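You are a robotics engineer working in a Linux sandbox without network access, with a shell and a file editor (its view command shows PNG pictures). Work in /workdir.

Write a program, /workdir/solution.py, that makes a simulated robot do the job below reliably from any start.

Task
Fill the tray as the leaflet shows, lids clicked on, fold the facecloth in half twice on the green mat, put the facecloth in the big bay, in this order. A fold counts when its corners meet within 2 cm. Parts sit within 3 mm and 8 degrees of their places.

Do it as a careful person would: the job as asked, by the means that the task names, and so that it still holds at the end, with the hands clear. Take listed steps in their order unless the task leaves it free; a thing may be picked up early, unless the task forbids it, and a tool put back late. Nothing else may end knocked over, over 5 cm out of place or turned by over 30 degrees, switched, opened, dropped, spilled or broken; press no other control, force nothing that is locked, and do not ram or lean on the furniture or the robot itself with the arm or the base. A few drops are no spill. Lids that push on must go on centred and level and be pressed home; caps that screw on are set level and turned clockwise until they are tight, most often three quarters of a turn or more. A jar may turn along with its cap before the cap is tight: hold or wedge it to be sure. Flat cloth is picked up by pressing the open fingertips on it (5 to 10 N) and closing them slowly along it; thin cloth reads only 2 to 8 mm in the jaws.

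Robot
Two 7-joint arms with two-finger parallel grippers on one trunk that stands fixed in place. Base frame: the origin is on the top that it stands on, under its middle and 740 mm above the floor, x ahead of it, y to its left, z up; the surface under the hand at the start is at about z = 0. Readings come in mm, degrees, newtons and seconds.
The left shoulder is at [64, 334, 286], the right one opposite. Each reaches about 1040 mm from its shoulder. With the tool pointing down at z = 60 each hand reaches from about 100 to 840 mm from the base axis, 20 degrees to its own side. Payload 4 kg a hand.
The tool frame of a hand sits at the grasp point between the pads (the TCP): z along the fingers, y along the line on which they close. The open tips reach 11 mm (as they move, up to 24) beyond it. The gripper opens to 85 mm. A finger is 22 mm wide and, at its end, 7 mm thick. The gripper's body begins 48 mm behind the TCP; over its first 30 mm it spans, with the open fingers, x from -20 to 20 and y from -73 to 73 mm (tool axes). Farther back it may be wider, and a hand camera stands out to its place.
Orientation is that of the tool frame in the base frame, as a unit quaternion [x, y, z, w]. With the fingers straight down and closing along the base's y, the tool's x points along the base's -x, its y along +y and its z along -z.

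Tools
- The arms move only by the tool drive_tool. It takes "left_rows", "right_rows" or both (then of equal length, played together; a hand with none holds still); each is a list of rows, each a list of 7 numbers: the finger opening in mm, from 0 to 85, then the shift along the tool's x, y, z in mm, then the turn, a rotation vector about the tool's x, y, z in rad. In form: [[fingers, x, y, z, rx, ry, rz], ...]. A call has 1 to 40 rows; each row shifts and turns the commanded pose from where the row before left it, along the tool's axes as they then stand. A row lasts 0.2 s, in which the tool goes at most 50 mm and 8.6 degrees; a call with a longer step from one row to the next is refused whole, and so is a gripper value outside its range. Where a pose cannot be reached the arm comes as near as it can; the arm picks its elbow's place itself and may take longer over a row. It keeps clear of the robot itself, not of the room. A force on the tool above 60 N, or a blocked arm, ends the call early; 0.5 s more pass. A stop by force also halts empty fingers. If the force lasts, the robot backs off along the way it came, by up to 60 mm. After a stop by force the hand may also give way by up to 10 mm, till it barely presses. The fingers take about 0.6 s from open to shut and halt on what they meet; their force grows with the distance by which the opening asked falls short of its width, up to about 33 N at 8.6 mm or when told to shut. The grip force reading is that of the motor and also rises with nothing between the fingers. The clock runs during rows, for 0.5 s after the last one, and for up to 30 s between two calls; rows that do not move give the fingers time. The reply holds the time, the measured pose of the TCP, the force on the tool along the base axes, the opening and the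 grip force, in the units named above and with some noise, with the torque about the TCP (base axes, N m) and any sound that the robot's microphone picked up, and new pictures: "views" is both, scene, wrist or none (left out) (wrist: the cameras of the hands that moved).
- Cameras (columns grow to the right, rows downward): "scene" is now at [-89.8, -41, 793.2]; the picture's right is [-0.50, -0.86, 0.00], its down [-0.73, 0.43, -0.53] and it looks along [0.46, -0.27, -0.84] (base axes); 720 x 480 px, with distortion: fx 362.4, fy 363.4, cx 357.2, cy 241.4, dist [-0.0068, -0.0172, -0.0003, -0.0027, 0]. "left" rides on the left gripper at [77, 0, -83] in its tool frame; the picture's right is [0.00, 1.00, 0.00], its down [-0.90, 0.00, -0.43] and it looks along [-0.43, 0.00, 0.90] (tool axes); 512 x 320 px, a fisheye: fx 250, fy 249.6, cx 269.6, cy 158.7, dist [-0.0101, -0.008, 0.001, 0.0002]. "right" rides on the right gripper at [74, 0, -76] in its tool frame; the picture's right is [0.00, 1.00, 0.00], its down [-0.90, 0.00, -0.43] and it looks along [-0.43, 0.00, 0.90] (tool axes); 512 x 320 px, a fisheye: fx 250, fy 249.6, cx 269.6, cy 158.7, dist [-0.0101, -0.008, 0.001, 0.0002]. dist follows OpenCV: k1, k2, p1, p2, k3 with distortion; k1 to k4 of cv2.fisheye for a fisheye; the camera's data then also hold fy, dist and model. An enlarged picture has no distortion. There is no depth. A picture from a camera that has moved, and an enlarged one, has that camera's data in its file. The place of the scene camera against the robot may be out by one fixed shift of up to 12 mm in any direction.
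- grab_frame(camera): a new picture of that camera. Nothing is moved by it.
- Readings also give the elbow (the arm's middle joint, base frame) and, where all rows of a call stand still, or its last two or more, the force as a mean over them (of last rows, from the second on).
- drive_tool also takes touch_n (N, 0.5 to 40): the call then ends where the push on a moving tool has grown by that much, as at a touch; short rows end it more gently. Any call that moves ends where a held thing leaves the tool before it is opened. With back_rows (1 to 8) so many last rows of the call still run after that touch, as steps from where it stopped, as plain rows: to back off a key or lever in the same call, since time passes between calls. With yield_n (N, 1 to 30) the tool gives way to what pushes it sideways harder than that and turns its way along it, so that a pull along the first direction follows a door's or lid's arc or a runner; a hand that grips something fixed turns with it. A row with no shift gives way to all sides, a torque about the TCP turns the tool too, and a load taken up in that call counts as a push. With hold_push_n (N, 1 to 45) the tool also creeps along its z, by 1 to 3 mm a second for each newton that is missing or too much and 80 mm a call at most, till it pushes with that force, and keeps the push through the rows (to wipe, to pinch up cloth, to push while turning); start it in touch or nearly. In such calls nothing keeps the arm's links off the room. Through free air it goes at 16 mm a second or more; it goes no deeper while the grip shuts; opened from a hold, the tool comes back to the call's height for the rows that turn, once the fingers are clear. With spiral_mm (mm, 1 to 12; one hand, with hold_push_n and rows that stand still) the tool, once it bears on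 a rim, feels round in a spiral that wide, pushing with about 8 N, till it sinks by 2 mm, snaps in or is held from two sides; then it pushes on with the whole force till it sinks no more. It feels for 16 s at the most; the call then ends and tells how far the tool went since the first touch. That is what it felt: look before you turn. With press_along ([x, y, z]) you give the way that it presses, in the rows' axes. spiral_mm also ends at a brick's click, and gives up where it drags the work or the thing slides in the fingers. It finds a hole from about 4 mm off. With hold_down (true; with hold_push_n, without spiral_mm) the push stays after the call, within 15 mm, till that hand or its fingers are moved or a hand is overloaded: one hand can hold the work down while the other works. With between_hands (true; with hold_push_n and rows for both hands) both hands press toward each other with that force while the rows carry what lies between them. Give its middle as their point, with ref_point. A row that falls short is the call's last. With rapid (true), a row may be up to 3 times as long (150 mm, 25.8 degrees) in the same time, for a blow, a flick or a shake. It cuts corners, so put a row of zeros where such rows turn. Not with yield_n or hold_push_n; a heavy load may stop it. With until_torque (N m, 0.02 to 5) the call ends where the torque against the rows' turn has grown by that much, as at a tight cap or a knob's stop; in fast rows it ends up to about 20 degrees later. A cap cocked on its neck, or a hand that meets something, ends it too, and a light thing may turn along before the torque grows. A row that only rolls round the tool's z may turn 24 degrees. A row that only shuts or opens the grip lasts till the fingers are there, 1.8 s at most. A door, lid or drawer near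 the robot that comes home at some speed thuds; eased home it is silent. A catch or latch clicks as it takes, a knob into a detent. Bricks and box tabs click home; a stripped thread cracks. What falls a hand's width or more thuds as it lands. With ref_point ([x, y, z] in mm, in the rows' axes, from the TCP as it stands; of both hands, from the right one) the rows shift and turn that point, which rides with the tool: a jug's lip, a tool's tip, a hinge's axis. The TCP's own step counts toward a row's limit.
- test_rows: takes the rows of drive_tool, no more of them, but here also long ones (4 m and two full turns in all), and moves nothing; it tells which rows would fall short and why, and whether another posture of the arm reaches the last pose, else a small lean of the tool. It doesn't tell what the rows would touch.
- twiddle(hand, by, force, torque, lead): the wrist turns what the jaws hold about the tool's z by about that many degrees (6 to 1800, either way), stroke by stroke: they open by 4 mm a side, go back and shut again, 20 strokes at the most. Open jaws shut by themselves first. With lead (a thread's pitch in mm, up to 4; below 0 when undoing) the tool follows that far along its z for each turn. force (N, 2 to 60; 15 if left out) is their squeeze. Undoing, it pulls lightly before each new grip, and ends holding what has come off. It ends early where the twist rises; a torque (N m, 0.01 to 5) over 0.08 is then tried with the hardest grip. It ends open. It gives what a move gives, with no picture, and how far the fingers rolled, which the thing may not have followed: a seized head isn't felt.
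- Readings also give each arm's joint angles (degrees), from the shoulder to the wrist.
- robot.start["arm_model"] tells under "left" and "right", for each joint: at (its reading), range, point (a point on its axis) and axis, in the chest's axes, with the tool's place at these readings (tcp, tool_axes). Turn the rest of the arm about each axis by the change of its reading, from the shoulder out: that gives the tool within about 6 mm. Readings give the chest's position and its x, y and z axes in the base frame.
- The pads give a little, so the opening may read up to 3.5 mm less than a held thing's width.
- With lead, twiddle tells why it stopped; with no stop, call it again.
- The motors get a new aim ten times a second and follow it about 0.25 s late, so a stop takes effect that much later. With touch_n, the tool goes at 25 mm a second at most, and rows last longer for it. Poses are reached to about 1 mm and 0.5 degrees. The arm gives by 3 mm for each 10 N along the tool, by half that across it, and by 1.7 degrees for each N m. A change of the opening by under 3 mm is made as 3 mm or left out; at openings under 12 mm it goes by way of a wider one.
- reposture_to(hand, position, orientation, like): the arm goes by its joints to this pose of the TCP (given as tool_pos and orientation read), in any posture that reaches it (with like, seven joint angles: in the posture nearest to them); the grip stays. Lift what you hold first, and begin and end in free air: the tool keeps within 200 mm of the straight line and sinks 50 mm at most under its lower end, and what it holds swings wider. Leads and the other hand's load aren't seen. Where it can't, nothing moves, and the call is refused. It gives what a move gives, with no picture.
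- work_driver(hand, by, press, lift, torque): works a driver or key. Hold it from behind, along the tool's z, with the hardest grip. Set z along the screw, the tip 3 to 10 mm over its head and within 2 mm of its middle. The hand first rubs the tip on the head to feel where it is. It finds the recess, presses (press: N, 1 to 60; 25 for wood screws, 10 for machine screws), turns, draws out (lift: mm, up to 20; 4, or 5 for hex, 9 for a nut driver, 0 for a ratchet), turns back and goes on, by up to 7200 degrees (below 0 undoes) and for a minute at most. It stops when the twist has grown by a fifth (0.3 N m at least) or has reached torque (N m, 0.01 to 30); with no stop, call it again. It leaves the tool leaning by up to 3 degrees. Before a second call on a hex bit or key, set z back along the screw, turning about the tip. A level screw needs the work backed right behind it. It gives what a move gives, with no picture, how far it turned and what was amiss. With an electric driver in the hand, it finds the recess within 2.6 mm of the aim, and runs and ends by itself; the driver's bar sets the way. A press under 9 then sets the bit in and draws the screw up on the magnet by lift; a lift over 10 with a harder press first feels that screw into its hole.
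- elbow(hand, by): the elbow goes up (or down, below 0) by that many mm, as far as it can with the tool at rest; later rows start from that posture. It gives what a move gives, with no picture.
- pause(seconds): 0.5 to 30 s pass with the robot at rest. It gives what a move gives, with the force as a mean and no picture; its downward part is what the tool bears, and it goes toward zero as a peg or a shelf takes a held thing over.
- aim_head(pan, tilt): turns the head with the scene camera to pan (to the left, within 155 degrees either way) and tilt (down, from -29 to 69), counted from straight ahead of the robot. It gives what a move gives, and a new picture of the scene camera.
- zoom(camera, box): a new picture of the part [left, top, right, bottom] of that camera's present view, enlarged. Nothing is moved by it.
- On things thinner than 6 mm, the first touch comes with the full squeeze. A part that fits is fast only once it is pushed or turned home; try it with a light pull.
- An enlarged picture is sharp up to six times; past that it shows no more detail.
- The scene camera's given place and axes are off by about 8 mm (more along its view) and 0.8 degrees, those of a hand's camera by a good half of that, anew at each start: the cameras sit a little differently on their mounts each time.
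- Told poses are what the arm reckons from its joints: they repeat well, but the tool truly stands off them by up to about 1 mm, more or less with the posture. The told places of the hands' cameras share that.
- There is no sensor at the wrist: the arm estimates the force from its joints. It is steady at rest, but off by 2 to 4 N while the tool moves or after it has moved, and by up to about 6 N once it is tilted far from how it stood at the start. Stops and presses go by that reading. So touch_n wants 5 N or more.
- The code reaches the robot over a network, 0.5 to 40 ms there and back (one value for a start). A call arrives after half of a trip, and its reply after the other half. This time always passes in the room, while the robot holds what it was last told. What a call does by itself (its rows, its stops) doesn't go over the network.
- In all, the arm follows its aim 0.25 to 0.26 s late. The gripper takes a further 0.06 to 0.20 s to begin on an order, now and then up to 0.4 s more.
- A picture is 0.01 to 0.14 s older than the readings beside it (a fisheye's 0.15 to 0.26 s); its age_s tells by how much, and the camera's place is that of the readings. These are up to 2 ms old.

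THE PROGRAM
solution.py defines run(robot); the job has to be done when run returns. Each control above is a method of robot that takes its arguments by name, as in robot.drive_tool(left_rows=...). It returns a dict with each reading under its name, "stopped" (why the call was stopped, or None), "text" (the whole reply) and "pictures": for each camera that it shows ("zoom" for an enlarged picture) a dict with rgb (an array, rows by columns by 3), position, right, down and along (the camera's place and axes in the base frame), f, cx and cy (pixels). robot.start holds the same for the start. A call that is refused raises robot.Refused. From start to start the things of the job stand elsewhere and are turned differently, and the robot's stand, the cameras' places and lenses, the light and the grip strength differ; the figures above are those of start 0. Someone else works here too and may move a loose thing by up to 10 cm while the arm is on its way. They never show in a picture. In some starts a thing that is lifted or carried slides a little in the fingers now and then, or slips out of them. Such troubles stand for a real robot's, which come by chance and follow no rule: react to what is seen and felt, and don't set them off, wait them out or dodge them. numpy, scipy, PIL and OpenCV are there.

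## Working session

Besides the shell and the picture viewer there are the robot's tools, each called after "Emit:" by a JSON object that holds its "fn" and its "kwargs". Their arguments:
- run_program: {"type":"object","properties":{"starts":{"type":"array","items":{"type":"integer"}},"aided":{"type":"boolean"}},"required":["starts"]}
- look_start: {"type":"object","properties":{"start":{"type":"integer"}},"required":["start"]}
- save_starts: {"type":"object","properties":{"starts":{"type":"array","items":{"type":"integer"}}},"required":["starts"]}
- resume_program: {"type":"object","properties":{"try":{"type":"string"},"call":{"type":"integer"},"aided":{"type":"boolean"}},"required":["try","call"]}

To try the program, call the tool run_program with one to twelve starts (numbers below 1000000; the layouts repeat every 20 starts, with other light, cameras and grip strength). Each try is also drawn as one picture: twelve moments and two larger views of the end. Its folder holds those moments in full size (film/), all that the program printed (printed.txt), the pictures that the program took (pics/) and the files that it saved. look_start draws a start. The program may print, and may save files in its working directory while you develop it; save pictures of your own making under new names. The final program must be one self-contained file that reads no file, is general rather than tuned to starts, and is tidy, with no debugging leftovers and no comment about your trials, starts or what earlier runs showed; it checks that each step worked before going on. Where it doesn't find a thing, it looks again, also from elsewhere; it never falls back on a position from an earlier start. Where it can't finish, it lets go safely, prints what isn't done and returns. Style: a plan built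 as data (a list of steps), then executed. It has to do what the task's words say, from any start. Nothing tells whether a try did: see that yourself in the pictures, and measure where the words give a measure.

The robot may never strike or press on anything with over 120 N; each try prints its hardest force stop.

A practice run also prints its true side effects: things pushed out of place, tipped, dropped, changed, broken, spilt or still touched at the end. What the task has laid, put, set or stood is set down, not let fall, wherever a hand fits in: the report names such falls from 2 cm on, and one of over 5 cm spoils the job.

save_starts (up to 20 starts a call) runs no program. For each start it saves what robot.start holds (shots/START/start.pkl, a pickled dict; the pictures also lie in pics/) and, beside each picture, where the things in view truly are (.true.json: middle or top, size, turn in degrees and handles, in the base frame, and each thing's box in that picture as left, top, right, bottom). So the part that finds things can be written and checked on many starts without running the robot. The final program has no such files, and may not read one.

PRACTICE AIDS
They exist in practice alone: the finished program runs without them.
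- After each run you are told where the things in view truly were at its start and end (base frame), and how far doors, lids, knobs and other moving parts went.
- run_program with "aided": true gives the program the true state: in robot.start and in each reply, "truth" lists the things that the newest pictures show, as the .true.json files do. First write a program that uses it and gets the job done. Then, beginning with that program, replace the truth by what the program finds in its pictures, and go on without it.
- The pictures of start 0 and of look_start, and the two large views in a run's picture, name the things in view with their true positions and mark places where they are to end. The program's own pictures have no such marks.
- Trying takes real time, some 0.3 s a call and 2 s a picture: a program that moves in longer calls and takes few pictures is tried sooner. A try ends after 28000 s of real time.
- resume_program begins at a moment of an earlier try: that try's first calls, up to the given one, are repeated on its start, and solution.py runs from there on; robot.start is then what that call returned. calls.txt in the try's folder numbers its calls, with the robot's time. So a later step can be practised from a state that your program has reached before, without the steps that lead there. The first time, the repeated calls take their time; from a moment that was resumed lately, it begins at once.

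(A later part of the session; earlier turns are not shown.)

```bash
cd /workdir && for s in $(seq 196 207); do echo "== $s"; grep -E "DROP|SLIPPED|fallen|NUDGE|FAILED|MISSED|MOVED|STOP|leant|Error|STEP (set the left camera for|check the packed)|END" runs/037_start$s/log.txt | cut -c1-170; done
```

```text
== 196
  MOVED soap case TRUE[-51.9 7.6 -0.5] yaw -1 tilt 0/0
  fallen soap case lid 0.77 TRUE[0.2 0.9 -0.1] yaw -0 tilt 0/0 [30.2 93.1 18.9] 124
  STOP 158 stopped in row 23 (right hand): the held thing left the tool; the commanded pose is now the measured one
  SLIPPED 158 [44.6 54.3 66.] {'name': 'pocket comb', 'centre': [486.0, -474.0, 25.0], 'size': [90.0, 4.0, 34.0], 'yaw': -6.0, 'tilt': 0, 'foot_top_z': [8.0, 42.0]}
  fallen pocket comb 0.45 TRUE[0.4 0.9 0.5] yaw 0 tilt 0/0 [53.8 68.6 25.5] 175
  fallen pocket comb 0.47 TRUE[0.8 0.6 0.9] yaw -0 tilt 0/0 [29.9 93.9 25.8] 230
  fallen pocket comb 0.48 TRUE[0.2 0.6 0.4] yaw -0 tilt 0/0 [27.7 92.8 25.4] 283
  fallen pocket comb 0.47 TRUE[0.3 0.7 0.4] yaw -0 tilt 0/0 [29.8 93.7 25.4] 336
STEP set the left camera for the cloth 494 874.9 2273.14 None None
FAILED the corners of the second fold do not meet
    if time.time()-T0>CAP[0]: raise TimeoutError
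TimeoutError
== 197
  MOVED soap case TRUE[-8.5 58.2 -0.5] yaw 0 tilt 0/0
  fallen pocket comb 0.43 TRUE[1. -0.3 0.2] yaw -0 tilt 0/1 [29.6 93.4 25.2] 171
  fallen pocket comb 0.44 TRUE[1.5 -0.2 0.4] yaw 1 tilt 0/1 [32. 95.8 25.5] 226
  fallen pocket comb 0.44 TRUE[0.5 -0.4 0.7] yaw -0 tilt 0/0 [30.1 93.2 25.7] 276
STEP set the left camera for the cloth 426 709.6 1983.67 None None
    if time.time()-T0>CAP[0]: raise TimeoutError
TimeoutError
== 198
  MOVED soap case TRUE[24.8 -50.7 -0.5] yaw 1 tilt 0/0
STEP set the left camera for the cloth 265 434.6 1330.04 None None
STEP check the packed tray 510 1020.8 4172.52 None None
END 1033.5 4189.4
== 199
  MOVED soap bar TRUE[-70. 9.9 -0.4] yaw -5 tilt 0/0
  fallen soap case lid 0.8 TRUE[0.5 -1.3 -0.1] yaw 0 tilt 0/0 [30.5 92.3 18.9] 125
STEP set the left camera for the cloth 301 510.2 1527.16 None None
    if time.time()-T0>CAP[0]: raise TimeoutError
TimeoutError
== 200
  fallen toothpaste tube 0.72 TRUE[2.1 -0.2 0.7] yaw 0 tilt 0/0 [-0.2 62.6 53.7] 209
STEP set the left camera for the cloth 287 508.7 1502.76 None None
STEP check the packed tray 407 788.5 2827.49 None None
END 801.6 2851.1
== 201
  fallen pocket comb 0.46 TRUE[-1.5 0.9 0.5] yaw -0 tilt 0/1 [28.2 91.8 25.5] 154
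  fallen pocket comb 0.46 TRUE[-1.7 1.5 0.1] yaw 0 tilt 0/1 [30.8 94.9 25.1] 206
  fallen pocket comb 0.46 TRUE[-1. 0.9 0.8] yaw 0 tilt 0/0 [31.2 95. 25.8] 270
  fallen pocket comb 0.44 TRUE[-1.9 1.4 1.4] yaw 0 tilt 0/1 [26.8 92.6 26.4] 320
  fallen pocket comb 0.47 TRUE[-1. 1.3 0.6] yaw -0 tilt 0/0 [28.4 92.4 25.5] 375
STEP set the left camera for the cloth 524 877.1 2413.53 None None
    if time.time()-T0>CAP[0]: raise TimeoutError
TimeoutError
== 202
STEP set the left camera for the cloth 243 402.2 1251.68 None None
STEP check the packed tray 365 686.0 2702.08 None None
END 699.3 2724.88
== 203
STEP set the left camera for the cloth 250 402.9 1243.92 None None
STEP check the packed tray 371 684.3 2723.04 None None
END 697.4 2745.5
== 204
STEP set the left camera for the cloth 253 400.1 1248.55 None None
STEP check the packed tray 373 681.6 2632.63 None None
END 694.9 2654.93
== 205
  STOP 42 stopped in row 17 (right hand): the held thing left the tool; the commanded pose is now the measured one
  SLIPPED 42 [13.6 -105.2 76.7] {'name': 'soap case', 'centre': [355.0, -617.0, 34.0], 'size': [85.0, 57.0, 19.0], 'yaw': 125.0, 'tilt': 6, 'foot_top_z': [19.0, 48.0]}
  fallen soap case 0.76 TRUE[0.5 -1.5 -0.2] yaw -0 tilt 6/7 [62.2 -124.5 33.8] 59
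  STOP 91 stopped in row 11 (right hand): the held thing left the tool; the commanded pose is now the measured one
  SLIPPED 91 [186.9 184.6 52.7] {'name': 'soap bar', 'centre': [688.0, -496.0, 12.0], 'size': [67.0, 39.0, 23.0], 'yaw': 63.0, 'tilt': 0, 'foot_top_z': [0.0, 23.0]}
  fallen soap bar 0.53 TRUE[0.8 -1.9 -0.] yaw 0 tilt 0/5 [209.5 198.8 12.] 108
  fallen pocket comb 0.46 TRUE[0.3 -1.5 0.1] yaw 0 tilt 0/0 [-4.9 60.7 25.1] 236
  STOP 295 stopped in row 11 (right hand): the held thing left the tool; the commanded pose is now the measured one
  SLIPPED 295 [179. -114.7 72.1] {'name': 'toothbrush cap', 'centre': [484.0, -708.0, 32.0], 'size': [24.0, 24.0, 64.0], 'yaw': 146.0, 'tilt': 0, 'foot_top_z': [0.0, 64.0
  fallen toothbrush cap 0.72 TRUE[-0.2 -2.5 -0.4] yaw -0 tilt 0/0 [220.6 -93.8 31.7] 312
  STOP 347 stopped in row 25 (right hand): the held thing left the tool; the commanded pose is now the measured one
  SLIPPED 347 [123.8 -119.7 122.3] {'name': 'toothpaste tube', 'centre': [419.0, -672.0, 45.0], 'size': [39.0, 27.0, 90.0], 'yaw': 132.0, 'tilt': 0, 'foot_top_z': [0.0, 9
  fallen toothpaste tube 0.69 TRUE[0.9 -2. 0.4] yaw -0 tilt 0/1 [149.5 -115.6 45.4] 364
STEP set the left camera for the cloth 444 855.6 2220.12 None None
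STEP check the packed tray 625 1263.6 4014.76 None None
END 1276.8 4032.73
== 206
  STOP 39 stopped in row 7 (right hand): the held thing left the tool; the commanded pose is now the measured one
  SLIPPED 39 [116.1 -129.9 76.4] {'name': 'soap case', 'centre': [417.0, -693.0, 10.0], 'size': [85.0, 57.0, 19.0], 'yaw': 35.0, 'tilt': 0, 'foot_top_z': [0.0, 19.0]}
  fallen soap case 0.76 TRUE[0.1 -1.1 -0.] yaw 0 tilt 0/0 [160. -135.6 10.] 56
  STOP 87 stopped in row 9 (right hand): the held thing left the tool; the commanded pose is now the measured one
  SLIPPED 87 [115.3 -2.9 74.3] {'name': 'soap bar', 'centre': [499.0, -590.0, 12.0], 'size': [67.0, 39.0, 23.0], 'yaw': 41.0, 'tilt': 0, 'foot_top_z': [0.0, 23.0]}
  fallen soap bar 0.57 TRUE[-0.3 -1. -0.2] yaw -0 tilt 0/4 [144.9 -5. 11.8] 104
  STOP 190 stopped in row 35 (right hand): the held thing left the tool; the commanded pose is now the measured one
  SLIPPED 190 [-44.5 -57.7 71.6] {'name': 'pocket comb', 'centre': [354.0, -475.0, 22.0], 'size': [90.0, 4.0, 34.0], 'yaw': -45.0, 'tilt': 43, 'foot_top_z': [8.0, 36.0]}
  fallen pocket comb 0.55 TRUE[-0.9 -2.1 -2.3] yaw 1 tilt 43/47 [-38.5 -26.7 19.7] 207
  NUDGE [45. 0. 0.] [0.2 0.6 2.7] [-0.4 0.8 -0.6]
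  fallen pocket comb 0.55 TRUE[-0.5 -2.3 -0.8] yaw 0 tilt 45/50 [-38.1 -26.6 21.2] 228
  NUDGE [30. 15. 0.] [-0.5 -0.1 3.8] [0. -0.2 0.3]
  fallen pocket comb 0.53 TRUE[0.1 -0.6 -0.2] yaw 1 tilt 90/77 [-38.1 -15.7 9.8] 249
  NUDGE [30. 15. 0.] [1.3 0. 0.2] [-0.6 0.1 1.4]
  fallen pocket comb 0.61 TRUE[-1. -1.4 0.4] yaw 1 tilt 90/91 [-38.4 -17. 10.4] 270
  MISSED [-0.7 -1.8 1.7] 46.8
  fallen pocket comb 0.59 TRUE[-0.6 -1.3 0.] yaw 1 tilt 90/87 [-38.1 -15.3 10.] 297
  NUDGE [30. 15. 0.] [-0.1 0. -0.] [-0.8 -0.3 2.5]
  fallen pocket comb 0.38 TRUE[-0.7 -1.4 3.4] yaw -0 tilt 0/5 [-38.1 1.6 28.4] 318
  fallen pocket comb 0.38 TRUE[-1. -2.4 2.2] yaw -0 tilt 0/2 [-37.6 0.6 27.2] 337
STEP set the left camera for the cloth 527 1186.7 2945.18 None None
    if time.time()-T0>CAP[0]: raise TimeoutError
TimeoutError
== 207
  STOP 114 stopped in row 24 (right hand): the held thing left the tool; the commanded pose is now the measured one
  SLIPPED 114 [19.8 22. 65.2] {'name': 'pocket comb', 'centre': [460.0, -495.0, 11.0], 'size': [90.0, 4.0, 34.0], 'yaw': -6.0, 'tilt': 92, 'foot_top_z': [8.0, 14.0]}
  fallen pocket comb 0.62 TRUE[-0.5 -0.2 -0.2] yaw -0 tilt 90/93 [50.4 35.4 9.8] 131
  fallen pocket comb 0.61 TRUE[-0.5 0.8 0.3] yaw 0 tilt 90/90 [29.6 93. 10.3] 166
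  fallen pocket comb 0.64 TRUE[-0.6 1.7 0.5] yaw 25 tilt 90/90 [-45.1 -57.3 53.5] 203
  fallen pocket comb 0.49 TRUE[-1. 0.5 -0.1] yaw 0 tilt 10/10 [-21.9 -57.4 32.9] 241
  fallen pocket comb 0.48 TRUE[-0.4 -0.1 0.1] yaw 0 tilt 0/0 [1.5 63.1 25.1] 305
  STOP 363 stopped in row 18 (right hand): the held thing left the tool; the commanded pose is now the measured one
  SLIPPED 363 [91.3 -130. 108.2] {'name': 'toothbrush cap', 'centre': [400.0, -666.0, 32.0], 'size': [24.0, 24.0, 64.0], 'yaw': 82.0, 'tilt': 0, 'foot_top_z': [0.0, 64.0]
  fallen toothbrush cap 0.8 TRUE[-1. 0.8 -0.5] yaw 0 tilt 0/0 [127.7 -127.3 31.5] 380
STEP set the left camera for the cloth 486 880.5 2196.7 None None
STEP check the packed tray 605 1157.9 3450.51 None None
END 1170.9 3472.44
```

```bash
cd /workdir && sed -n '/STEP put the pocket comb/,/STEP put the toothbrush in/p' runs/037_start201/log.txt | cut -c1-190 | head -110
```

```text
STEP put the pocket comb in its place 101 205.6 825.19 None None
pocket comb 101 205.6
  plan 0 4 slant 0 pitch 0 w 4
  measure brush holder 0.64 d[-0.6 -0.7 0.] r[-0. 0. 0.] TRUE[-1.4 1. -0.] yaw -0 tilt 0/0
  measure brush holder 0.59 d[0. -0. 0.] r[-0. 0. 0.] TRUE[-1.3 1. -0.] yaw -0 tilt 0/0
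  gripped 4.0 [-0.1 1.5 -1.1]
  in hand 4.0 0.57 0.57 d[3.7 1. 0.5] r[-0.8 1.6 -0.7] TRUE[1.3 -2.1 -1.] yaw 1 tilt 0/2
  measure tray 0.69 d[-0.9 -0.2 -0.] r[0. -0. 0.] TRUE[-1.6 1. 0.] yaw 0 tilt 0/0
  tray 0.74 d[0.1 -0.2 -0.] r[0. -0. 0.]
  down True 0.0 [0.7 0.3 9.5] [-0.5 0. 0.1] 0
  down True 0.0 [0.4 0.5 9.3] [0.9 1.8 -2.8] 0
  down True 0.0 [-0. 0.3 7.4] [-0.7 0.4 0.] 0
  in hand 4.0 0.47 0.58 d[-3.4 0.2 -0.8] r[-0.5 -6.8 0.5] TRUE[0.3 -0.9 -1.5] yaw -0 tilt 7/7
  measure tray 0.68 d[0. 0.2 -0.] r[0. -0. -0.] TRUE[-1.6 1.2 0.] yaw 0 tilt 0/0
  tray 0.74 d[0. 0.2 -0.] r[0. -0. -0.]
  in hand 4.0 0.53 0.58 d[-1.8 -1.4 -1.6] r[1.5 0.3 -0.2] TRUE[-0.7 0.7 0.4] yaw 0 tilt 2/2
  measure tray 0.69 d[-0.8 -0.2 -0.] r[0. -0. -0.1] TRUE[-1.4 1. 0.] yaw 0 tilt 0/0
  tray 0.75 d[0.2 -0.2 -0.] r[0. -0. -0.1]
  down True 0.0 [-1.5 0.1 1.] [-0.5 1.5 0.8] 0
  busy 0.0743 0.0142
  fallen pocket comb 0.46 TRUE[-1.5 0.9 0.5] yaw -0 tilt 0/1 [28.2 91.8 25.5] 154
pocket comb 154 298.5
  plan 0 6 slant 0 pitch 0 w 4
  measure pocket comb 0.43 d[1.8 -0.1 0.] r[0. -0. 0.3] TRUE[0.2 0.8 0.] yaw -0 tilt 0/0
  measure pocket comb 0.53 d[-1.8 0.2 -0.] r[0. -0. -0.2] TRUE[-1.6 1. -0.] yaw -0 tilt 0/0
  gripped 4.0 [0.5 0.1 0.4]
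  in hand 4.0 0.56 0.56 d[3.3 0.4 0.2] r[-0.3 1.5 -0.6] TRUE[-0.1 -0.8 0.2] yaw 1 tilt 0/1
  measure tray 0.68 d[-0.3 -0.6 -0.] r[0. 0. 0.1] TRUE[-1.7 1.4 0.] yaw 0 tilt 0/0
  tray 0.73 d[-0.3 0.4 -0.] r[0. 0. 0.1]
  down True 0.0 [-0.1 -0.5 10.] [-1.3 0.4 1.] 0
  down True 0.0 [0.5 -0.1 8.6] [0.1 1.3 -0.3] 0
  down True 0.0 [0.2 -0.3 5.4] [0.5 -0.3 0.6] 0
  in hand 4.0 0.52 0.59 d[-1.9 1. 0.5] r[-0.7 -7.2 0.3] TRUE[0.2 -2. -1.5] yaw 1 tilt 7/7
  measure tray 0.69 d[-1. -0.2 -0.] r[0. 0. -0.1] TRUE[-1.7 1.2 -0.] yaw 0 tilt 0/0
  tray 0.74 d[-0. -0.2 -0.] r[0. 0. -0.1]
  in hand 4.0 0.53 0.57 d[-5.4 -1. -1.5] r[0.1 0.4 -0.5] TRUE[-3.6 0.9 0.] yaw 1 tilt 1/1
  measure tray 0.69 d[-0.8 -0. -0.] r[0. -0. -0.] TRUE[-1.5 1.1 -0.] yaw 0 tilt 0/0
  tray 0.76 d[0.2 -0. -0.] r[0. -0. -0.]
  down True 0.0 [-0.2 0.5 0.4] [0.1 1.6 0.1] 0
  busy 0.0754 0.0143
  fallen pocket comb 0.46 TRUE[-1.7 1.5 0.1] yaw 0 tilt 0/1 [30.8 94.9 25.1] 206
pocket comb 206 391.0
  plan 0 6 slant 0 pitch 0 w 4
  measure pocket comb 0.5 d[-0.1 -0.2 0.] r[0. -0. 0.1] TRUE[-1.8 1.3 0.] yaw 1 tilt 0/0
  measure pocket comb 0.48 d[0.1 0.1 -0.] r[0. -0. 0.] TRUE[-1.7 1.4 0.] yaw 1 tilt 0/0
  gripped 4.0 [-0.7 -0.3 0.1]
  in hand 4.0 0.53 0.56 d[4.5 1.2 0.6] r[-0.7 1.4 -0.7] TRUE[0.8 -1.6 -0.5] yaw 1 tilt 0/2
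  measure tray 0.69 d[-0.2 0.2 -0.] r[0. 0. 0.1] TRUE[-1.7 1.3 -0.] yaw 0 tilt 0/0
  tray 0.74 d[-0.2 0.2 -0.] r[0. 0. 0.1]
  down True 0.0 [0.4 -0.2 9.5] [-1.1 0.4 0.1] 0
  down True 0.0 [0.5 -0.5 9.] [-0.3 0.2 -0.7] 0
  down True 0.0 [-0. -0.6 8.6] [-1.4 -1.1 -1.3] 0
  in hand 4.0 0.51 0.58 d[-1.9 -0.1 -0.5] r[-0.2 -4.7 -0.2] TRUE[1.4 -1.4 -0.4] yaw 1 tilt 6/4
  measure tray 0.68 d[0.2 -0. -0.] r[0. -0. -0.] TRUE[-1.5 1.3 -0.] yaw 0 tilt 0/0
  tray 0.75 d[0.2 -0. -0.] r[0. -0. -0.]
  down True 0.0 [-0.3 0.4 9.8] [1.1 0.3 -0.3] 0
  down True 0.0 [-0.5 -0.2 8.9] [-0.6 1. -0.4] 0
  down True 0.0 [-0.2 -0.5 6.2] [-0.9 0.7 -0.1] 0
  in hand 4.0 0.52 0.61 d[-2. 0.2 -0.1] r[-0. -6.3 0.2] TRUE[1.5 -2.1 -0.9] yaw 1 tilt 8/7
  measure tray 0.69 d[-0. -0.2 -0.] r[0. -0. 0.] TRUE[-1.5 1.1 -0.] yaw 0 tilt 0/0
  tray 0.74 d[-0. -0.2 -0.] r[0. -0. 0.]
  in hand 4.0 0.5 0.54 d[-6.2 -0.2 -1.5] r[-0.6 -0.4 0.1] TRUE[-3.4 0.6 -0.1] yaw 0 tilt 1/1
  measure tray 0.68 d[-0.8 -0.2 -0.] r[-0. -0. -0.1] TRUE[-1.3 0.9 -0.] yaw -0 tilt 0/0
  tray 0.75 d[0.2 -0.2 -0.] r[-0. -0. -0.1]
  down True 0.0 [-0.4 0.3 -0.3] [0.1 0.4 0.2] 0
  busy 0.0731 0.0146
  fallen pocket comb 0.46 TRUE[-1. 0.9 0.8] yaw 0 tilt 0/0 [31.2 95. 25.8] 270
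pocket comb 270 490.7
  plan 0 6 slant 0 pitch 0 w 4
  measure pocket comb 0.48 d[-0.1 0.2 -0.] r[0. -0. 0.1] TRUE[-1.1 1.2 -0.] yaw 0 tilt 0/0
  measure pocket comb 0.49 d[0.1 -0. -0.] r[0. -0. 0.] TRUE[-1.1 1.1 -0.] yaw 0 tilt 0/0
  gripped 4.0 [0.8 -0.3 -0.8]
  in hand 4.0 0.58 0.58 d[3.9 0.6 0.4] r[-0.2 1.2 -0.5] TRUE[0.6 -1.5 -0.9] yaw 0 tilt 1/1
  measure tray 0.68 d[-0.2 0.4 -0.] r[0. -0. 0.1] TRUE[-1.5 1.3 -0.] yaw 0 tilt 0/0
  tray 0.74 d[-0.2 0.4 -0.] r[0. -0. 0.1]
  down True 0.0 [0.8 -0.5 9.6] [-0.7 0.6 0.] 0
  down True 0.0 [1.2 -0.5 7.8] [0. 0.7 -1.6] 0
  down True 0.0 [0.4 -0.9 4.9] [2.2 -0.1 -0.5] 0
  in hand 4.0 0.46 0.58 d[-2.7 0.2 -0.6] r[-0.7 -7. -0.1] TRUE[0.8 -1.6 -0.5] yaw 1 tilt 8/7
  measure tray 0.68 d[-0. 0.1 -0.] r[0. 0. -0.] TRUE[-1.6 1.4 -0.] yaw 0 tilt 0/0
  tray 0.74 d[-0. 0.1 -0.] r[0. 0. -0.]
  in hand 4.0 0.55 0.55 d[-0.5 -0.4 -0.5] r[0.5 -0. -0.1] TRUE[1.5 -0.1 -0.1] yaw 1 tilt 2/1
  measure tray 0.68 d[-0.7 -0.5 -0.] r[0. -0. -0.1] TRUE[-1.3 0.9 -0.] yaw -0 tilt 0/0
  tray 0.76 d[0.3 -0.5 -0.] r[0. -0. -0.1]
  down True 0.0 [-0.1 0.6 0.7] [0.3 2.3 1.1] 0
  busy 0.0752 0.0166
  fallen pocket comb 0.44 TRUE[-1.9 1.4 1.4] yaw 0 tilt 0/1 [26.8 92.6 26.4] 320
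pocket comb 320 580.2
  plan 0 6 slant 0 pitch 0 w 4
  measure pocket comb 0.45 d[0. 0. 0.] r[0. -0. 0.1] TRUE[-1.8 1.4 0.] yaw 0 tilt 0/0
  measure pocket comb 0.51 d[-0.1 -0.2 -0.] r[0. 0. -0.1] TRUE[-1.9 1.2 -0.] yaw 0 tilt 0/0
  gripped 4.0 [0.8 1.7 -0.6]
  in hand 4.0 0.55 0.5 d[3.7 0.7 0.3] r[-0.3 1.7 -0.6] TRUE[0.2 -1. -0.2] yaw 1 tilt 0/2
  measure tray 0.69 d[-0.3 -0.7 -0.] r[0. 0. 0.1] TRUE[-1.6 1.2 -0.] yaw 0 tilt 0/0
  tray 0.74 d[-0.3 0.3 -0.] r[0. 0. 0.1]
  down True 0.0 [0.7 0.1 9.5] [0.7 1.2 0.] 0
  down True 0.0 [0.8 -0.1 9.3] [1.3 0. 0.4] 0
  down True 0.0 [0.8 -0.6 4.6] [0.6 1.1 -0.5] 0
  in hand 4.0 0.49 0.58 d[-3.4 0.2 -0.8] r[-0.4 -7. 0.] TRUE[0.7 -0.2 -0.3] yaw 0 tilt 8/7
  measure tray 0.69 d[0. 0.4 -0.] r[0. 0. -0.] TRUE[-1.6 1.5 -0.] yaw 0 tilt 0/0
  tray 0.74 d[0. 0.4 -0.] r[0. 0. -0.]
  in hand 4.0 0.54 0.55 d[-0.5 -0.9 -1.] r[0.3 -0.1 -0.1] TRUE[0.1 0. 0.8] yaw 1 tilt 1/0
  measure tray 0.7 d[-0.8 -0.5 0.] r[0. 0. -0.1] TRUE[-1.4 1.1 -0.] yaw -0 tilt 0/0
  tray 0.75 d[0.2 -0.5 0.] r[0. 0. -0.1]
  down True 0.0 [0. 0.4 0.9] [0. 0.6 0.3] 0
  busy 0.0749 0.0139
  fallen pocket comb 0.47 TRUE[-1. 1.3 0.6] yaw -0 tilt 0/0 [28.4 92.4 25.5] 375
pocket comb 375 674.6
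  plan 0 6 slant 0 pitch 0 w 4
  measure pocket comb 0.46 d[-0.1 -0. -0.] r[-0. 0. 0.1] TRUE[-1.1 1.2 -0.] yaw -0 tilt 0/0
```

```bash
cd /workdir && cat src/f_parts.py
```

```text
# ---------------------------------------------------------------- putting parts in their places

@dataclass(frozen=True)
class Seat:
    """Where a part belongs on another thing, how far it slides in, and whether it clicks home.
    It may be let go up to `fall` above its place, and may be felt to bear up to `leeway` above it."""
    part: Thing
    base: Thing
    place: Pose
    depth: float
    clicks: bool = False
    fall: float = 0.0
    leeway: float = 2.0

    def goals(self, bench):
        return self.part.alike(bench.poses[self.base] @ self.place)

    def has_part(self, bench):
        """Whether the part was last seen about here, and turned about this way."""
        pairs, middle = itertools.product(self.part.alike(bench.poses[self.part]), self.goals(bench)), self.part.shape.middle
        return any(norm(pose @ middle - goal @ middle) < 15 and pose.angle_to(goal) < 20 for pose, goal in pairs)


@dataclass(frozen=True)
class Stopover(Seat):
    """A place where a part is set down to be gripped anew: it rests like this on one of the spots, turned by a yaw."""
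    rest: Pose = Pose()
    yaws: range = range(0, 360, 30)
    spots: tuple = ((0, 0),)

    def goals(self, bench):
        place = bench.poses[TRAY] @ self.place
        return [place @ standing(*spot, 0, yaw) @ self.rest for spot in self.spots for yaw in self.yaws]


def in_big_bay(part, axes=UPRIGHT, yaws=range(0, 360, 30), spots=((0, 0), (-40, -40), (30, 30))):
    return Stopover(part, TRAY, BIG_BAY, 12, fall=4, leeway=7, rest=part.resting(axes), yaws=yaws, spots=spots)


def stopovers(seat, pose):
    """Where a part at this pose may be set down on its way, each with a cost. It is stood in the big bay, or first
    laid there. A fallen comb is stood on end in its slot, and then tipped over in it."""
    part, spin = seat.part, 90 - heading(pose.axes[2])
    on_side = ON_SIDE @ turn_z(spin if part.girths else spin - wrap(spin, 180))
    lying = in_big_bay(part, on_side, range(60, 121, 15), ((30, 30),))
    if part is not COMB:
        return [(in_big_bay(part), 50 - pose.tilt), *[(lying, 100)] * (pose.tilt > 45)]
    rests = (part.resting(turn([0, np.pi / 4, 0])), 30), (part.resting(ON_END), 40)
    return [(Stopover(part, TRAY, seat.place, seat.depth, leeway=4, rest=rest, yaws=range(0, 360, 180)), cost)
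            for rest, cost in rests] + [(lying, 200)]


def opened(grip, spare):
    return min(85.0, max(13.0, grip.width + 2 * spare))


def slant_strain(tool):
    slant = 180 - tool.tilt
    return 0.4 * slant + slant ** 2 / 150 if slant < 72 and abs(tool.axes[2, 1]) < 0.65 else np.inf


def strain(bench, hand, tool, opening, part, room, way=UP):
    """How awkward a pose of the hand is, coming from this way; infinite where it is out of reach or hits something."""
    if hand.slack(tool.raised(15)) < 5 or hand.gap_to_other(tool, limit=60) < 60:
        return np.inf
    gaps = []
    for distance in (0, 6, 25, 50):
        gaps.append(bench.hand_gap(hand, tool.shifted(way * distance), opening, [part], room if distance else 1))
        if gaps[-1] < -0.5:
            return np.inf
    tightness = 40 * (1 - min(gaps[1:]) / room) ** 2 + 20 * max(0.6 - min(gaps), 0)
    return slant_strain(tool) + tightness + max(abs(hand.roll(tool)) - 60, 0) * 0.05


def release_height(bench, hand, tool, opening, seat):
    """How far above its place the part must be let go for the fingers to have room."""
    return next((h for h in np.arange(0, seat.fall, 0.5)
                 if bench.hand_gap(hand, tool.raised(h), opening, [seat.part], 2) > 1.3), seat.fall)


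def plan_putting(bench, hand, seat, grip, held, best=np.inf):
    """The strain and the hand's pose for seating a part that it holds in this way; the pose is None if there is none."""
    choice, opening = None, opened(grip, 2.5)
    for tool in sorted((goal @ held.inverse for goal in seat.goals(bench)), key=lambda pose: abs(hand.roll(pose))):
        if slant_strain(tool) + 1 < best and hand.slack(tool.raised(15)) >= 5:
            tool = tool.raised(release_height(bench, hand, tool, opening, seat))
            cost = strain(bench, hand, tool, opening, seat.part, 6)
            if cost < best:
                best, choice = cost, tool
    return best, choice


@dataclass
class Taking:
    """How to take a part: the grip, its pose on the part, the hand's pose, its opening and the way that it comes from."""
    grip: Grip
    grasp: Pose
    tool: Pose
    opening: float
    way: np.ndarray


def plan_taking(bench, hand, part, grip, grasp, best=np.inf):
    """The strain and the way to take a part with this grasp, or None; where it is tight, the hand may lean or rise."""
    choice = None
    for square in (pose @ grasp for pose in part.alike(bench.poses[part])):
        tips = square @ Pose((0, 0, tip_reach(grip.width) - 6))
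        way = unit(UP - square.axes[:, 1] * square.axes[2, 1])
        for lean in (0, 3, -3, 6, -6, 9, -9, 12, -12) if part.period else (0,):
            leaning = tips @ Pose(axes=turn([np.radians(lean), 0, 0])) @ tips.inverse @ square
            for spare, rise, cost in ((6, 0, 0), (2.5, 0, 14), (2, 3, 25)):
                tool, opening = leaning.shifted(way * rise), opened(grip, spare + abs(lean) * 0.1)
                cost += 2.5 * abs(lean) + 0.03 * abs(hand.roll(tool) - hand.roll(hand.pose))
                if cost + slant_strain(tool) < best and rise <= grip.rise:
                    cost += strain(bench, hand, tool, opening, part, 10, way)
                    if cost < best:
                        best, choice = cost, Taking(grip, grasp, tool, opening, way)
    return best, choice


def plan_grasp(bench, hand, seat, best=np.inf):
    """The strain and the way to take a part that suits taking and seating it best, or None."""
    part, pose, options, choice = seat.part, bench.poses[seat.part], [], None
    ends, flips = (part.alike(pose), seat.goals(bench)[:2]), {False, bool(part.period)}
    for (rank, grip), flipped, pitch in itertools.product(enumerate(part.grips_at(pose)), flips, range(-140, 141, 4)):
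        grasp = grip.pose(pitch, flipped)
        slants = [min(slant_strain(end @ grasp) for end in poses) for poses in ends]
        options.append((6 * rank + sum(slants), 6 * rank, slants[0], grip, grasp))
    for least, cost, least_taking, grip, grasp in sorted(options, key=lambda option: option[0]):
        if 1.1 * least < best:
            putting, tool = plan_putting(bench, hand, seat, grip, grasp.inverse, best - cost - least_taking)
            if tool:
                effort, taking = plan_taking(bench, hand, part, grip, grasp, best - cost - putting)
                if taking:
                    best, choice = cost + putting + effort, taking
    return best, choice


def choose_target(bench, hand, seat):
    """The part's seat, or a stopover where no grasp suits both ends of the way; None if it cannot be gripped at all."""
    best, choice = np.inf, None
    for target, detour in [(seat, 0), *stopovers(seat, bench.poses[seat.part])]:
        if detour < best and (target is seat or not target.has_part(bench)):
            cost, taking = plan_grasp(bench, hand, target, best - detour)
            log('  plan', round(detour), taking and '%.0f slant %.0f pitch %.0f w %.0f' % (cost, 180 - taking.tool.tilt, 180 - taking.grasp.tilt, taking.grip.width))
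            if taking:
                best, choice = cost + detour, target
    return choice


def drag_free(bench, hand, part):
    """Draws a part that lies too tight for the fingers toward open ground, with the shut fingertips pressed on it."""
    pose, shape = bench.poses[part], part.shape
    shifts = np.array([shift for shift in (grid(15, 15) if part.girths else grid(90, 15)) if shift.any()])

    def crowding(margin, share=1.0, above=0):
        relief = Relief(bench.others(part, MAT), margin)
        return (relief.lift(pose @ shape.crust + share * shifts[:, None]) - above).clip(0, 20)

    costs = (sum(crowding(margin) for margin in (6, 14, 24)) + crowding(80, above=65)
             + sum(5 * crowding(0, share, 3) for share in (0.3, 0.6, 1)) + 0.1 * np.linalg.norm(shifts, axis=1))
    lengthwise = shape.size * (shape.size == shape.size.max())
    spots = pose @ (shape.middle + np.array([[0], [0.25], [-0.25]]) * lengthwise) + UP * shape.size.min() / 2
    tools = [Grip(spot, across, 0, corner=11).pose(pitch)
             for pitch in (0, 15, -15, 30, -30) for spot in spots for across in range(0, 360, 20)]
    tools = [tool for tool in tools if strain(bench, hand, tool, 0, part, 6) < 45]
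    for shift, tool in itertools.product(shifts[np.argsort(costs)[:4]], tools):
        if all(strain(bench, hand, tool.shifted(shift * share), 0, part, 6) < 60 for share in (1, 0.6, 0.3)):
            hand.fingers = 0.0
            bench.travel(hand, tool.raised(25))
            hand.move(tool.raised(-10), speed=SLOW, touch_n=5)
            log('  NUDGE', shift, hand.pose.at - tool.at, hand.force)
            hand.press_down(7, 3)
            hand.shift(shift, speed=SLOW / 2, hold_push_n=7, press_along=(-UP @ tool.axes).tolist())
            hand.shift(UP * 60, speed=STEADY)
            break
    find_fallen(bench, part, spots[0])


def measure(bench, views, thing, reach, play=ON_TABLE, screens=(), needed=SEEN):
    """Refines a thing's noted pose in close views; tells whether it is still there."""
    pose, screens = bench.poses[thing], [*screens, *bench.others(thing)]
    starts = [pose @ standing(0, 0, 0, yaw) for yaw in ((0, -4, 4) if thing.period and reach > 3 else (0,))]
    poses = [refine(views, thing.shape, start, reach, play, screens, Pose(pose.at)) for start in starts]
    scores = [match(views[-1:], thing, found, screens=screens)[0] for found in poses]
    log('  measure', thing.name, max(scores), off(poses[np.argmax(scores)], pose), terr(bench.rig, thing, poses[np.argmax(scores)]))
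    if max(scores) < needed:
        return False
    bench.note(thing, poses[np.argmax(scores)])
    return True


def close_look(hand, thing, pose, spare=12):
    return hand.look(pose @ thing.shape.middle, thing.shape.radius + spare)


def both_look(rig, thing, pose, spare):
    return [close_look(hand, thing, pose, spare) for hand in (rig.left, rig.right)]


def pose_in_hand(bench, views, part, held):
    """Measures how the part sits in the fingers, starting from how it sat before."""
    tool, screens = views[-1].tool, bench.others()
    pads, expected = tool @ Pose((0, 0, tip_reach(views[-1].opening) - 6)), tool @ held
    slides = grid(16, 2)[:, [0, 2, 1]] @ pads.axes.T
    swung = [pads @ Pose(axes=turn([0, np.radians(a), 0])) @ pads.inverse @ expected for a in range(-30, 31, 3)]
    scores = np.array([match(views, part, pose, slides, 1.5, screens) for pose in swung])
    which, slide = np.unravel_index(scores.argmax(), scores.shape)
    poses = [refine(views, part.shape, pose, 2, (3, 1, 3, 2, 3, 2), screens, pads)
             for pose in (expected, swung[which].shifted(slides[slide]))]
    kept, slid = (match(views, part, pose, tolerance=0.5, screens=screens)[0] for pose in poses)
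    log('  in hand', views[-1].opening, kept, slid, off(pads.inverse @ poses[int(slid > kept + 0.02)], pads.inverse @ expected), terr(bench.rig, part, poses[int(slid > kept + 0.02)]))
    return tool.inverse @ poses[int(slid > kept + 0.02)] if max(kept, slid) > 0.35 else held


def check_hold(hand, grip):
    if hand.width < max(0.8, grip.width - 8.5):
        raise Slipped


def top_of(part, pose):
    return (pose @ part.shape.corners)[:, 2].max()


def take(bench, hand, seat):
    """Grips the part; returns the grip and the part's pose in the hand, or None if that has to be tried anew."""
    part, pose = seat.part, bench.poses[seat.part]
    in_holder = bench.carriers.get(part) is HOLDER
    mark = HOLDER if part is COMB and in_holder else part
    play = LOOSE if (in_holder and part is BRUSH) or np.abs(pose.axes[2]).max() < 0.99999 else ON_TABLE
    has_fallen = not in_holder and (pose.tilt > 1 or part in bench.carriers)
    needed = GLIMPSED if has_fallen or mark in bench.faint else SEEN
    views = []
    for clearance, spare, reach in ((70, 38, 2 if has_fallen else 6), (32, 0, 1.5)):
        taking = plan_grasp(bench, hand, seat)[1]
        if taking is None:
            return None
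        hand.fingers = min(taking.opening + spare, 85.0)
        rise = max(top_of(part, pose) + clearance - taking.tool.at[2], clearance)
        bench.travel(hand, hand.drawn_in(taking.tool.shifted(taking.way * rise)))
        if keep_track(bench, hand.look()):
            return None
        views.append(close_look(hand, mark, bench.poses[mark]))
        relative = bench.poses[part].inverse @ taking.tool.at
        if not measure(bench, views, mark, reach, play, needed=needed):
            find_again(bench, HOLDER if in_holder else part)
            return None
    above, tool, grip = hand.pose, Pose(bench.poses[part] @ relative, taking.tool.axes), taking.grip
    hand.move(tool, speed=SLOW, touch_n=8)
    if norm(hand.pose.at - tool.at) < 3:
        hand.settle_at(tool, 0.5)
        hand.set_fingers(max(0.0, grip.width - 12), rows=4, rest=2)
        log('  gripped', hand.width, hand.force)
        if max(0.8, grip.width - 8.5) < hand.width < grip.width + 5:
            del bench.poses[part]
            bench.carriers.pop(part, None)
            return grip, taking.grasp.inverse
        hand.set_fingers(taking.opening)
    log('  MISSED', hand.pose.at - tool.at, hand.width)
    hand.move(above, speed=STEADY)
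    if needed == GLIMPSED:
        find_again(bench, mark)
    return None


def track_tray(bench, screens=()):
    """Measures the tray, which is loose, with both cameras; tells whether it is about where it was."""
    rig, last = bench.rig, bench.poses[TRAY]
    views = [hand.look(last @ [0, -100, 20], 125) for hand in (rig.right, rig.left)]
    hidden_by = [*screens, *bench.others(TRAY)]
    turned = [last @ standing(0, -100) @ standing(0, 0, 0, yaw) @ standing(0, 100) for yaw in (0, -2, 2)]
    scores = np.array([match(views, TRAY, pose, grid(12, 1), 1.2, hidden_by) for pose in turned])
    which, slide = np.unravel_index(scores.argmax(), scores.shape)
    bench.note(TRAY, turned[which].shifted(grid(12, 1)[slide]))
    found = measure(bench, views, TRAY, 1.5, screens=screens)
    log('  tray', scores.max(), off(bench.poses[TRAY], last))
    if found and norm(bench.poses[TRAY].at - last.at) < 4:
        return True
    if not bench.spot([rig.left.look(last.at, 300), rig.right.look()], TRAY, last.at, 130):
        raise StepFailed("the tray was not found again")
    return False


def slide_in(hand, seat, tool, fall, feel_round):
    """Lowers the part into its seat by feel; tells whether it went all the way."""
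    def short():
        return hand.pose.at[2] - tool.at[2] - fall > seat.leeway

    clicks = hand.rig.clicks
    hand.settle_at(tool.raised(seat.depth + 5), 0.3)
    for force in (7, 9, 12):
        reply = hand.move(tool.raised(fall or -0.4 * force), speed=SLOW, touch_n=force)
        log('  down', bool(reply["stopped"]), fall, hand.pose.at - tool.at, hand.force, hand.rig.clicks - clicks)
        if not short():
            break
    if short() and feel_round:
        hand.press_down(10, 3, spiral_mm=2)
        log('  SPIRAL', hand.pose.at - tool.at, hand.force)
    for force in (14, 27):
        if seat.clicks and hand.rig.clicks == clicks and not short():
            hand.move(tool.raised(-0.4 * force), speed=SLOW, touch_n=force)
            log('  press', hand.pose.at - tool.at, hand.force, hand.rig.clicks - clicks)
    return not short()


def put(bench, hand, seat, grip, held):
    """Carries the held part to its seat, or to the big bay if the seat does not suit, and lets it go there."""
    part = seat.part
    for attempt in range(8):
        check_hold(hand, grip)
        tool = plan_putting(bench, hand, seat, grip, held)[1] if attempt != 5 else None
        for axes in (UPRIGHT, (hand.pose @ held).axes):
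            if tool is None:
                seat = in_big_bay(part, axes)
                tool = plan_putting(bench, hand, seat, grip, held)[1]
        if tool is None:
            break
        bench.travel(hand, tool.raised(seat.depth + 12), (part, held), CARRYING)
        check_hold(hand, grip)
        views = both_look(bench.rig, part, hand.pose.raised(-10) @ held, 25)
        held = pose_in_hand(bench, views, part, held)
        load = [(part.shape, hand.pose @ held)]
        if not track_tray(bench, load) or (
                seat.base is not TRAY and not measure(bench, views[::-1], seat.base, 1.5, IN_SEAT, load, GLIMPSED)):
            continue
        aimed = min((goal @ held.inverse for goal in seat.goals(bench)),
                    key=lambda pose: tool.angle_to(pose) + 99 * (norm(pose.at - tool.at) > 28))
        if aimed.angle_to(tool) > 12 or plan_putting(bench, hand, seat, grip, held)[1] is None:
            continue
        if slide_in(hand, seat, aimed, release_height(bench, hand, aimed, opened(grip, 2.5), seat), attempt > 1):
            check_hold(hand, grip)
            bench.poses[part], bench.carriers[part] = aimed @ held, TRAY
            hand.set_fingers(opened(grip, 2.5), rows=2)
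            hand.shift(UP * (top_of(part, aimed @ held) - aimed.at[2] + 39), speed=STEADY)
            return
        hand.move(aimed.raised(seat.depth + 12), speed=SLOW)
    raise StepFailed(f"the {part.name} could not be set down")


def is_seated(bench, hand, seat):
    """Looks whether the part sits in its place."""
    part = seat.part
    if not seat.has_part(bench):
        return False
    hand.shift(UP * 45, fingers=60, rest=2)
    if not measure(bench, both_look(bench.rig, part, bench.poses[part], 15), part, 2.5, LOOSE, needed=GLIMPSED):
        return False
    pose = bench.poses[part]
    goal = min(seat.goals(bench), key=pose.angle_to)
    log('  seated', off(pose, goal))
    return norm(pose @ part.shape.middle - goal @ part.shape.middle) < 3 and (
        pose.angle_to(goal) if part.period else pose.tilt) < 6


def put_in_place(bench, seat):
    """Seats a part. A lid counts as home when it has clicked; any other part when the pictures show it in place."""
    rig, hand, part = bench.rig, bench.rig.right, seat.part
    if part not in bench.poses:
        find_fallen(bench, part, hand.pose.at)
    for _ in range(16):
        log(part.name, NCALL[0], bench.rig.readings['t'])
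        target = choose_target(bench, hand, seat)
        if target is None:
            drag_free(bench, hand, part)
            continue
        taken = take(bench, hand, target)
        if taken:
            clicks = rig.clicks
            try:
                put(bench, hand, target, *taken)
            except Slipped:
                log('  SLIPPED', NCALL[0], bench.poses[TRAY].inverse @ hand.pose.at, truth(bench.rig, part.name))
                hand.shift(UP * 60, speed=CARRYING, fingers=opened(taken[0], 2.5))
                find_fallen(bench, part, hand.pose.at)
                continue
            if not seat.has_part(bench):
                find_fallen(bench, part, bench.poses[part].at)
            elif is_seated(bench, hand, seat) or (seat.clicks and rig.clicks > clicks):
                return
    raise StepFailed(f"the {part.name} does not sit in its place")


def check_tray(bench):
    """Looks down on the tray: where it stands now, and whether all that was seated in it is still there."""
    hand, tray = bench.rig.right, bench.poses[TRAY]
    hand.fingers = 85.0
    views = [bench.look_from(hand, tray @ [x, y, LOOKOUT_HEIGHT], tray.yaw + facing)
             for x, y, facing in ((20, -90, -50), (40, 0, 40))]
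    if not bench.spot(views, TRAY, tray.at, 130, turned_ways(TRAY, Pose(), tray.yaw - 25, tray.yaw + 25)):
        raise StepFailed("the tray was not found again")
    for seat in SEATS:
        log('  check', seat.part.name, *[match([v], seat.part, bench.poses[seat.part], grid(4, 2), 2, bench.others(seat.part, TRAY)).max() for v in views])
        if all(has_left(bench, view, seat.part) for view in views):
            raise StepFailed(f"the {seat.part.name} has left its place")


SEATS = [
    Seat(CASE, TRAY, standing(-48, -120, 8), 7),
    Seat(SOAP, CASE, standing(0, 0, 4), 15, fall=9),
    Seat(LID, CASE, standing(0, 0, 10), 17, clicks=True, leeway=6),
    Seat(COMB, TRAY, standing(-44, -57, 8), 12),
    Seat(BRUSH, TRAY, standing(72, -66, 8), 26),
    Seat(BRUSH_CAP, BRUSH, standing(0, 0, 60), 59, clicks=True, leeway=6),
    Seat(TUBE, TRAY, standing(72, -132, 8), 14),
    Seat(BALM, TRAY, standing(30, -100, 8), 12),
    Seat(BALM_CAP, BALM, standing(0, 0, 34), 18, clicks=True, leeway=6),
]
```

```bash
cd /workdir && for r in runs/030* runs/031* runs/032* runs/037*; do a=$(sed -n '/STEP put the pocket comb/,/STEP put the toothbrush in/p' $r/log.txt); [ -z "$a" ] && continue; echo "$(basename $r) $(echo "$a" | grep -m1 'in hand' | cut -c1-100) | $(echo "$a" | grep -m1 'measure tray' | grep -o 'TRUE\[[^]]*\]') | $(echo "$a" | grep -m1 ' down' | cut -c1-36)"; done
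```

```text
032_start132   in hand 4.0 0.56 0.47 d[-0.8 -0.3 -2.7] r[0.3 0.2 0.3] TRUE[-1.3 1.5 2.3] yaw -0 tilt 0/0 | TRUE[0.1 -0.4 -0.] |   down True 0.0 [-0.4 -0.6 0.9] [1.4
032_start133   in hand 4.1 0.54 0.54 d[2.1 0.3 -0.8] r[-0.2 0.9 -0.1] TRUE[0.5 -0.7 0.] yaw 0 tilt 0/1 | TRUE[0.9 -1.4 -0.] |   down True 0.0 [0. -0.2 -0.4] [0.6 
032_start135   in hand 3.9 0.53 0.53 d[0.2 0.4 1.4] r[-0.4 0.4 -0.6] TRUE[1.2 -1.7 -0.7] yaw 1 tilt 0/0 | TRUE[-0.3 0. -0.] |   down True 0.0 [0.2 -1.6 3.6] [-1. 
032_start136   in hand 4.0 0.55 0.55 d[1.6 0.7 3.2] r[-0.7 0.9 0.1] TRUE[-0.1 -1.5 -0.1] yaw -0 tilt 0/1 | TRUE[-0.6 -1. 0.] |   down True 0.0 [0.2 0.3 0.] [-0.3 -
032_start137   in hand 3.9 0.56 0.56 d[2.2 0.2 -0.8] r[0.1 0.3 -0.] TRUE[0.6 -1.1 1.1] yaw 0 tilt 0/0 | TRUE[-0. -1. -0.] |   down False 0.0 [0.1 0.4 -2.6] [-1.
032_start138   in hand 3.8 0.53 0.53 d[-1.4 -0.7 -0.6] r[-0.2 0.7 -0.4] TRUE[-0.4 1.7 0.8] yaw 1 tilt 0/1 | TRUE[-1.2 1.1 -0.] |   down True 0.0 [-0.5 0.9 0.9] [-0.5
032_start139   in hand 3.8 0.56 0.56 d[-0.3 -0.4 -1.1] r[-0.8 0.5 -0.6] TRUE[0.7 0.4 1.] yaw 1 tilt 0/1 | TRUE[0.1 0.3 -0.] |   down True 0.0 [0.7 -0.2 0.8] [-1.8
032_start140   in hand 4.1 0.57 0.57 d[1.2 0.3 -0.8] r[-0.1 0.3 0.3] TRUE[0.5 -0.3 0.7] yaw -1 tilt 0/0 | TRUE[-0.3 -1.1 -0.] |   down True 0.0 [0.4 -0.6 0.5] [-0.5
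032_start141   in hand 4.0 0.52 0.52 d[-1.3 -0.2 -0.6] r[-0.9 -0.3 -0.1] TRUE[-0.7 1.9 0.6] yaw 0 tilt 0/1 | TRUE[-0.9 0.9 0.] |   down False 0.0 [-0.3 0.1 -2.6] [-0
032_start142   in hand 4.0 0.52 0.52 d[3.3 0.9 0.] r[-0.9 0.7 -0.1] TRUE[1.3 -1.8 -0.9] yaw 0 tilt 0/1 | TRUE[0.8 -0.1 -0.] |   down True 0.0 [0.5 -0.3 8.9] [0.4 
032_start143   in hand 3.8 0.54 0.54 d[-2.9 0.6 -0.3] r[-1. 1.1 -0.5] TRUE[-3.1 3. 0.2] yaw 0 tilt 1/2 | TRUE[-1.1 -1.3 -0.] |   down True 0.0 [0. 0. 13.2] [1.4 -0
037_start196   in hand 4.2 0.56 0.56 d[2.1 0.2 0.3] r[-1.2 0.4 -0.6] TRUE[1.9 -1.9 -0.3] yaw 1 tilt 1/2 | TRUE[-0.2 0.7 -0.] |   down True 0.0 [-0.1 -0.1 9.7] [1.7
037_start197   in hand 4.0 0.5 0.5 d[4.4 0.6 1.8] r[-0.8 2. -1.3] TRUE[3.1 -2.9 -0.5] yaw 1 tilt 0/2 | TRUE[0.7 0.1 -0.] |   down True 0.0 [0.3 -0.9 9.] [1. 1.
037_start198   in hand 3.9 0.49 0.52 d[-0.1 -0.9 1.7] r[1.5 -0.2 -0.2] TRUE[-1.1 1.1 -1.] yaw -0 tilt 0/2 | TRUE[-2.3 1.1 -0.] |   down True 0.0 [0.1 0. -1.] [-0.5 -
037_start199   in hand 4.0 0.54 0.54 d[1.2 0.1 -0.6] r[-0.5 0.1 -0.1] TRUE[0.5 -0.6 0.9] yaw 0 tilt 1/1 | TRUE[-0.5 -0.9 -0.] |   down True 0.0 [-0.3 0.3 0.4] [-0.6
037_start200   in hand 4.0 0.54 0.54 d[0.8 -0.4 -0.2] r[0.7 0.7 -0.] TRUE[1.6 -0.4 -0.1] yaw 0 tilt 0/1 | TRUE[1.2 -1.1 -0.] |   down False 0.0 [-0. 0.4 -2.8] [0.2
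037_start201   in hand 4.0 0.57 0.57 d[3.7 1. 0.5] r[-0.8 1.6 -0.7] TRUE[1.3 -2.1 -1.] yaw 1 tilt 0/2 | TRUE[-1.6 1. 0.] |   down True 0.0 [0.7 0.3 9.5] [-0.5 
037_start202   in hand 4.0 0.53 0.53 d[1. 0.5 -0.7] r[-0.1 0.6 -0.3] TRUE[-0.2 -0. 0.6] yaw 0 tilt 0/1 | TRUE[-0.3 -0.3 -0.] |   down False 0.0 [-0.2 -0.2 -2.6] [-
037_start203   in hand 4.1 0.56 0.56 d[2.1 0.1 0.2] r[-0.2 0.6 -0.3] TRUE[1.9 -1.6 -0.1] yaw 0 tilt 0/0 | TRUE[0. -0.7 -0.] |   down True 0.0 [0.3 -0.4 0.5] [0.1 
037_start204   in hand 3.9 0.51 0.49 d[1.7 0.6 -0.5] r[-0.4 0.6 -0.3] TRUE[-0.4 -1.1 1.] yaw 1 tilt 0/1 | TRUE[-0.6 -0.9 0.] |   down True 0.0 [-0.4 0. 0.7] [-1.1 
037_start205   in hand 4.0 0.46 0.46 d[5. 0.5 -1.] r[-0.8 1.9 -0.8] TRUE[3. -2.6 0.4] yaw 1 tilt 0/2 | TRUE[0.3 -2.7 -0.] |   down True 0.0 [0.9 -0.6 9.6] [0. -
037_start206   in hand 4.0 0.53 0.48 d[0.8 0.1 -0.9] r[0.9 1.4 -0.4] TRUE[0.3 -1.4 1.] yaw 0 tilt 0/2 | TRUE[-1. -0.2 -0.] |   down True 0.0 [0.3 0.9 0.7] [-0.8 
037_start207   in hand 34.0 0.52 0.52 d[0.8 -0.5 -0.3] r[1.3 -0.2 0.] TRUE[-0.4 0.2 0.4] yaw 0 tilt 90/91 | TRUE[-0.3 0. -0.] |   down False 1.0 [-0.1 0.2 0.6] [-0.
```

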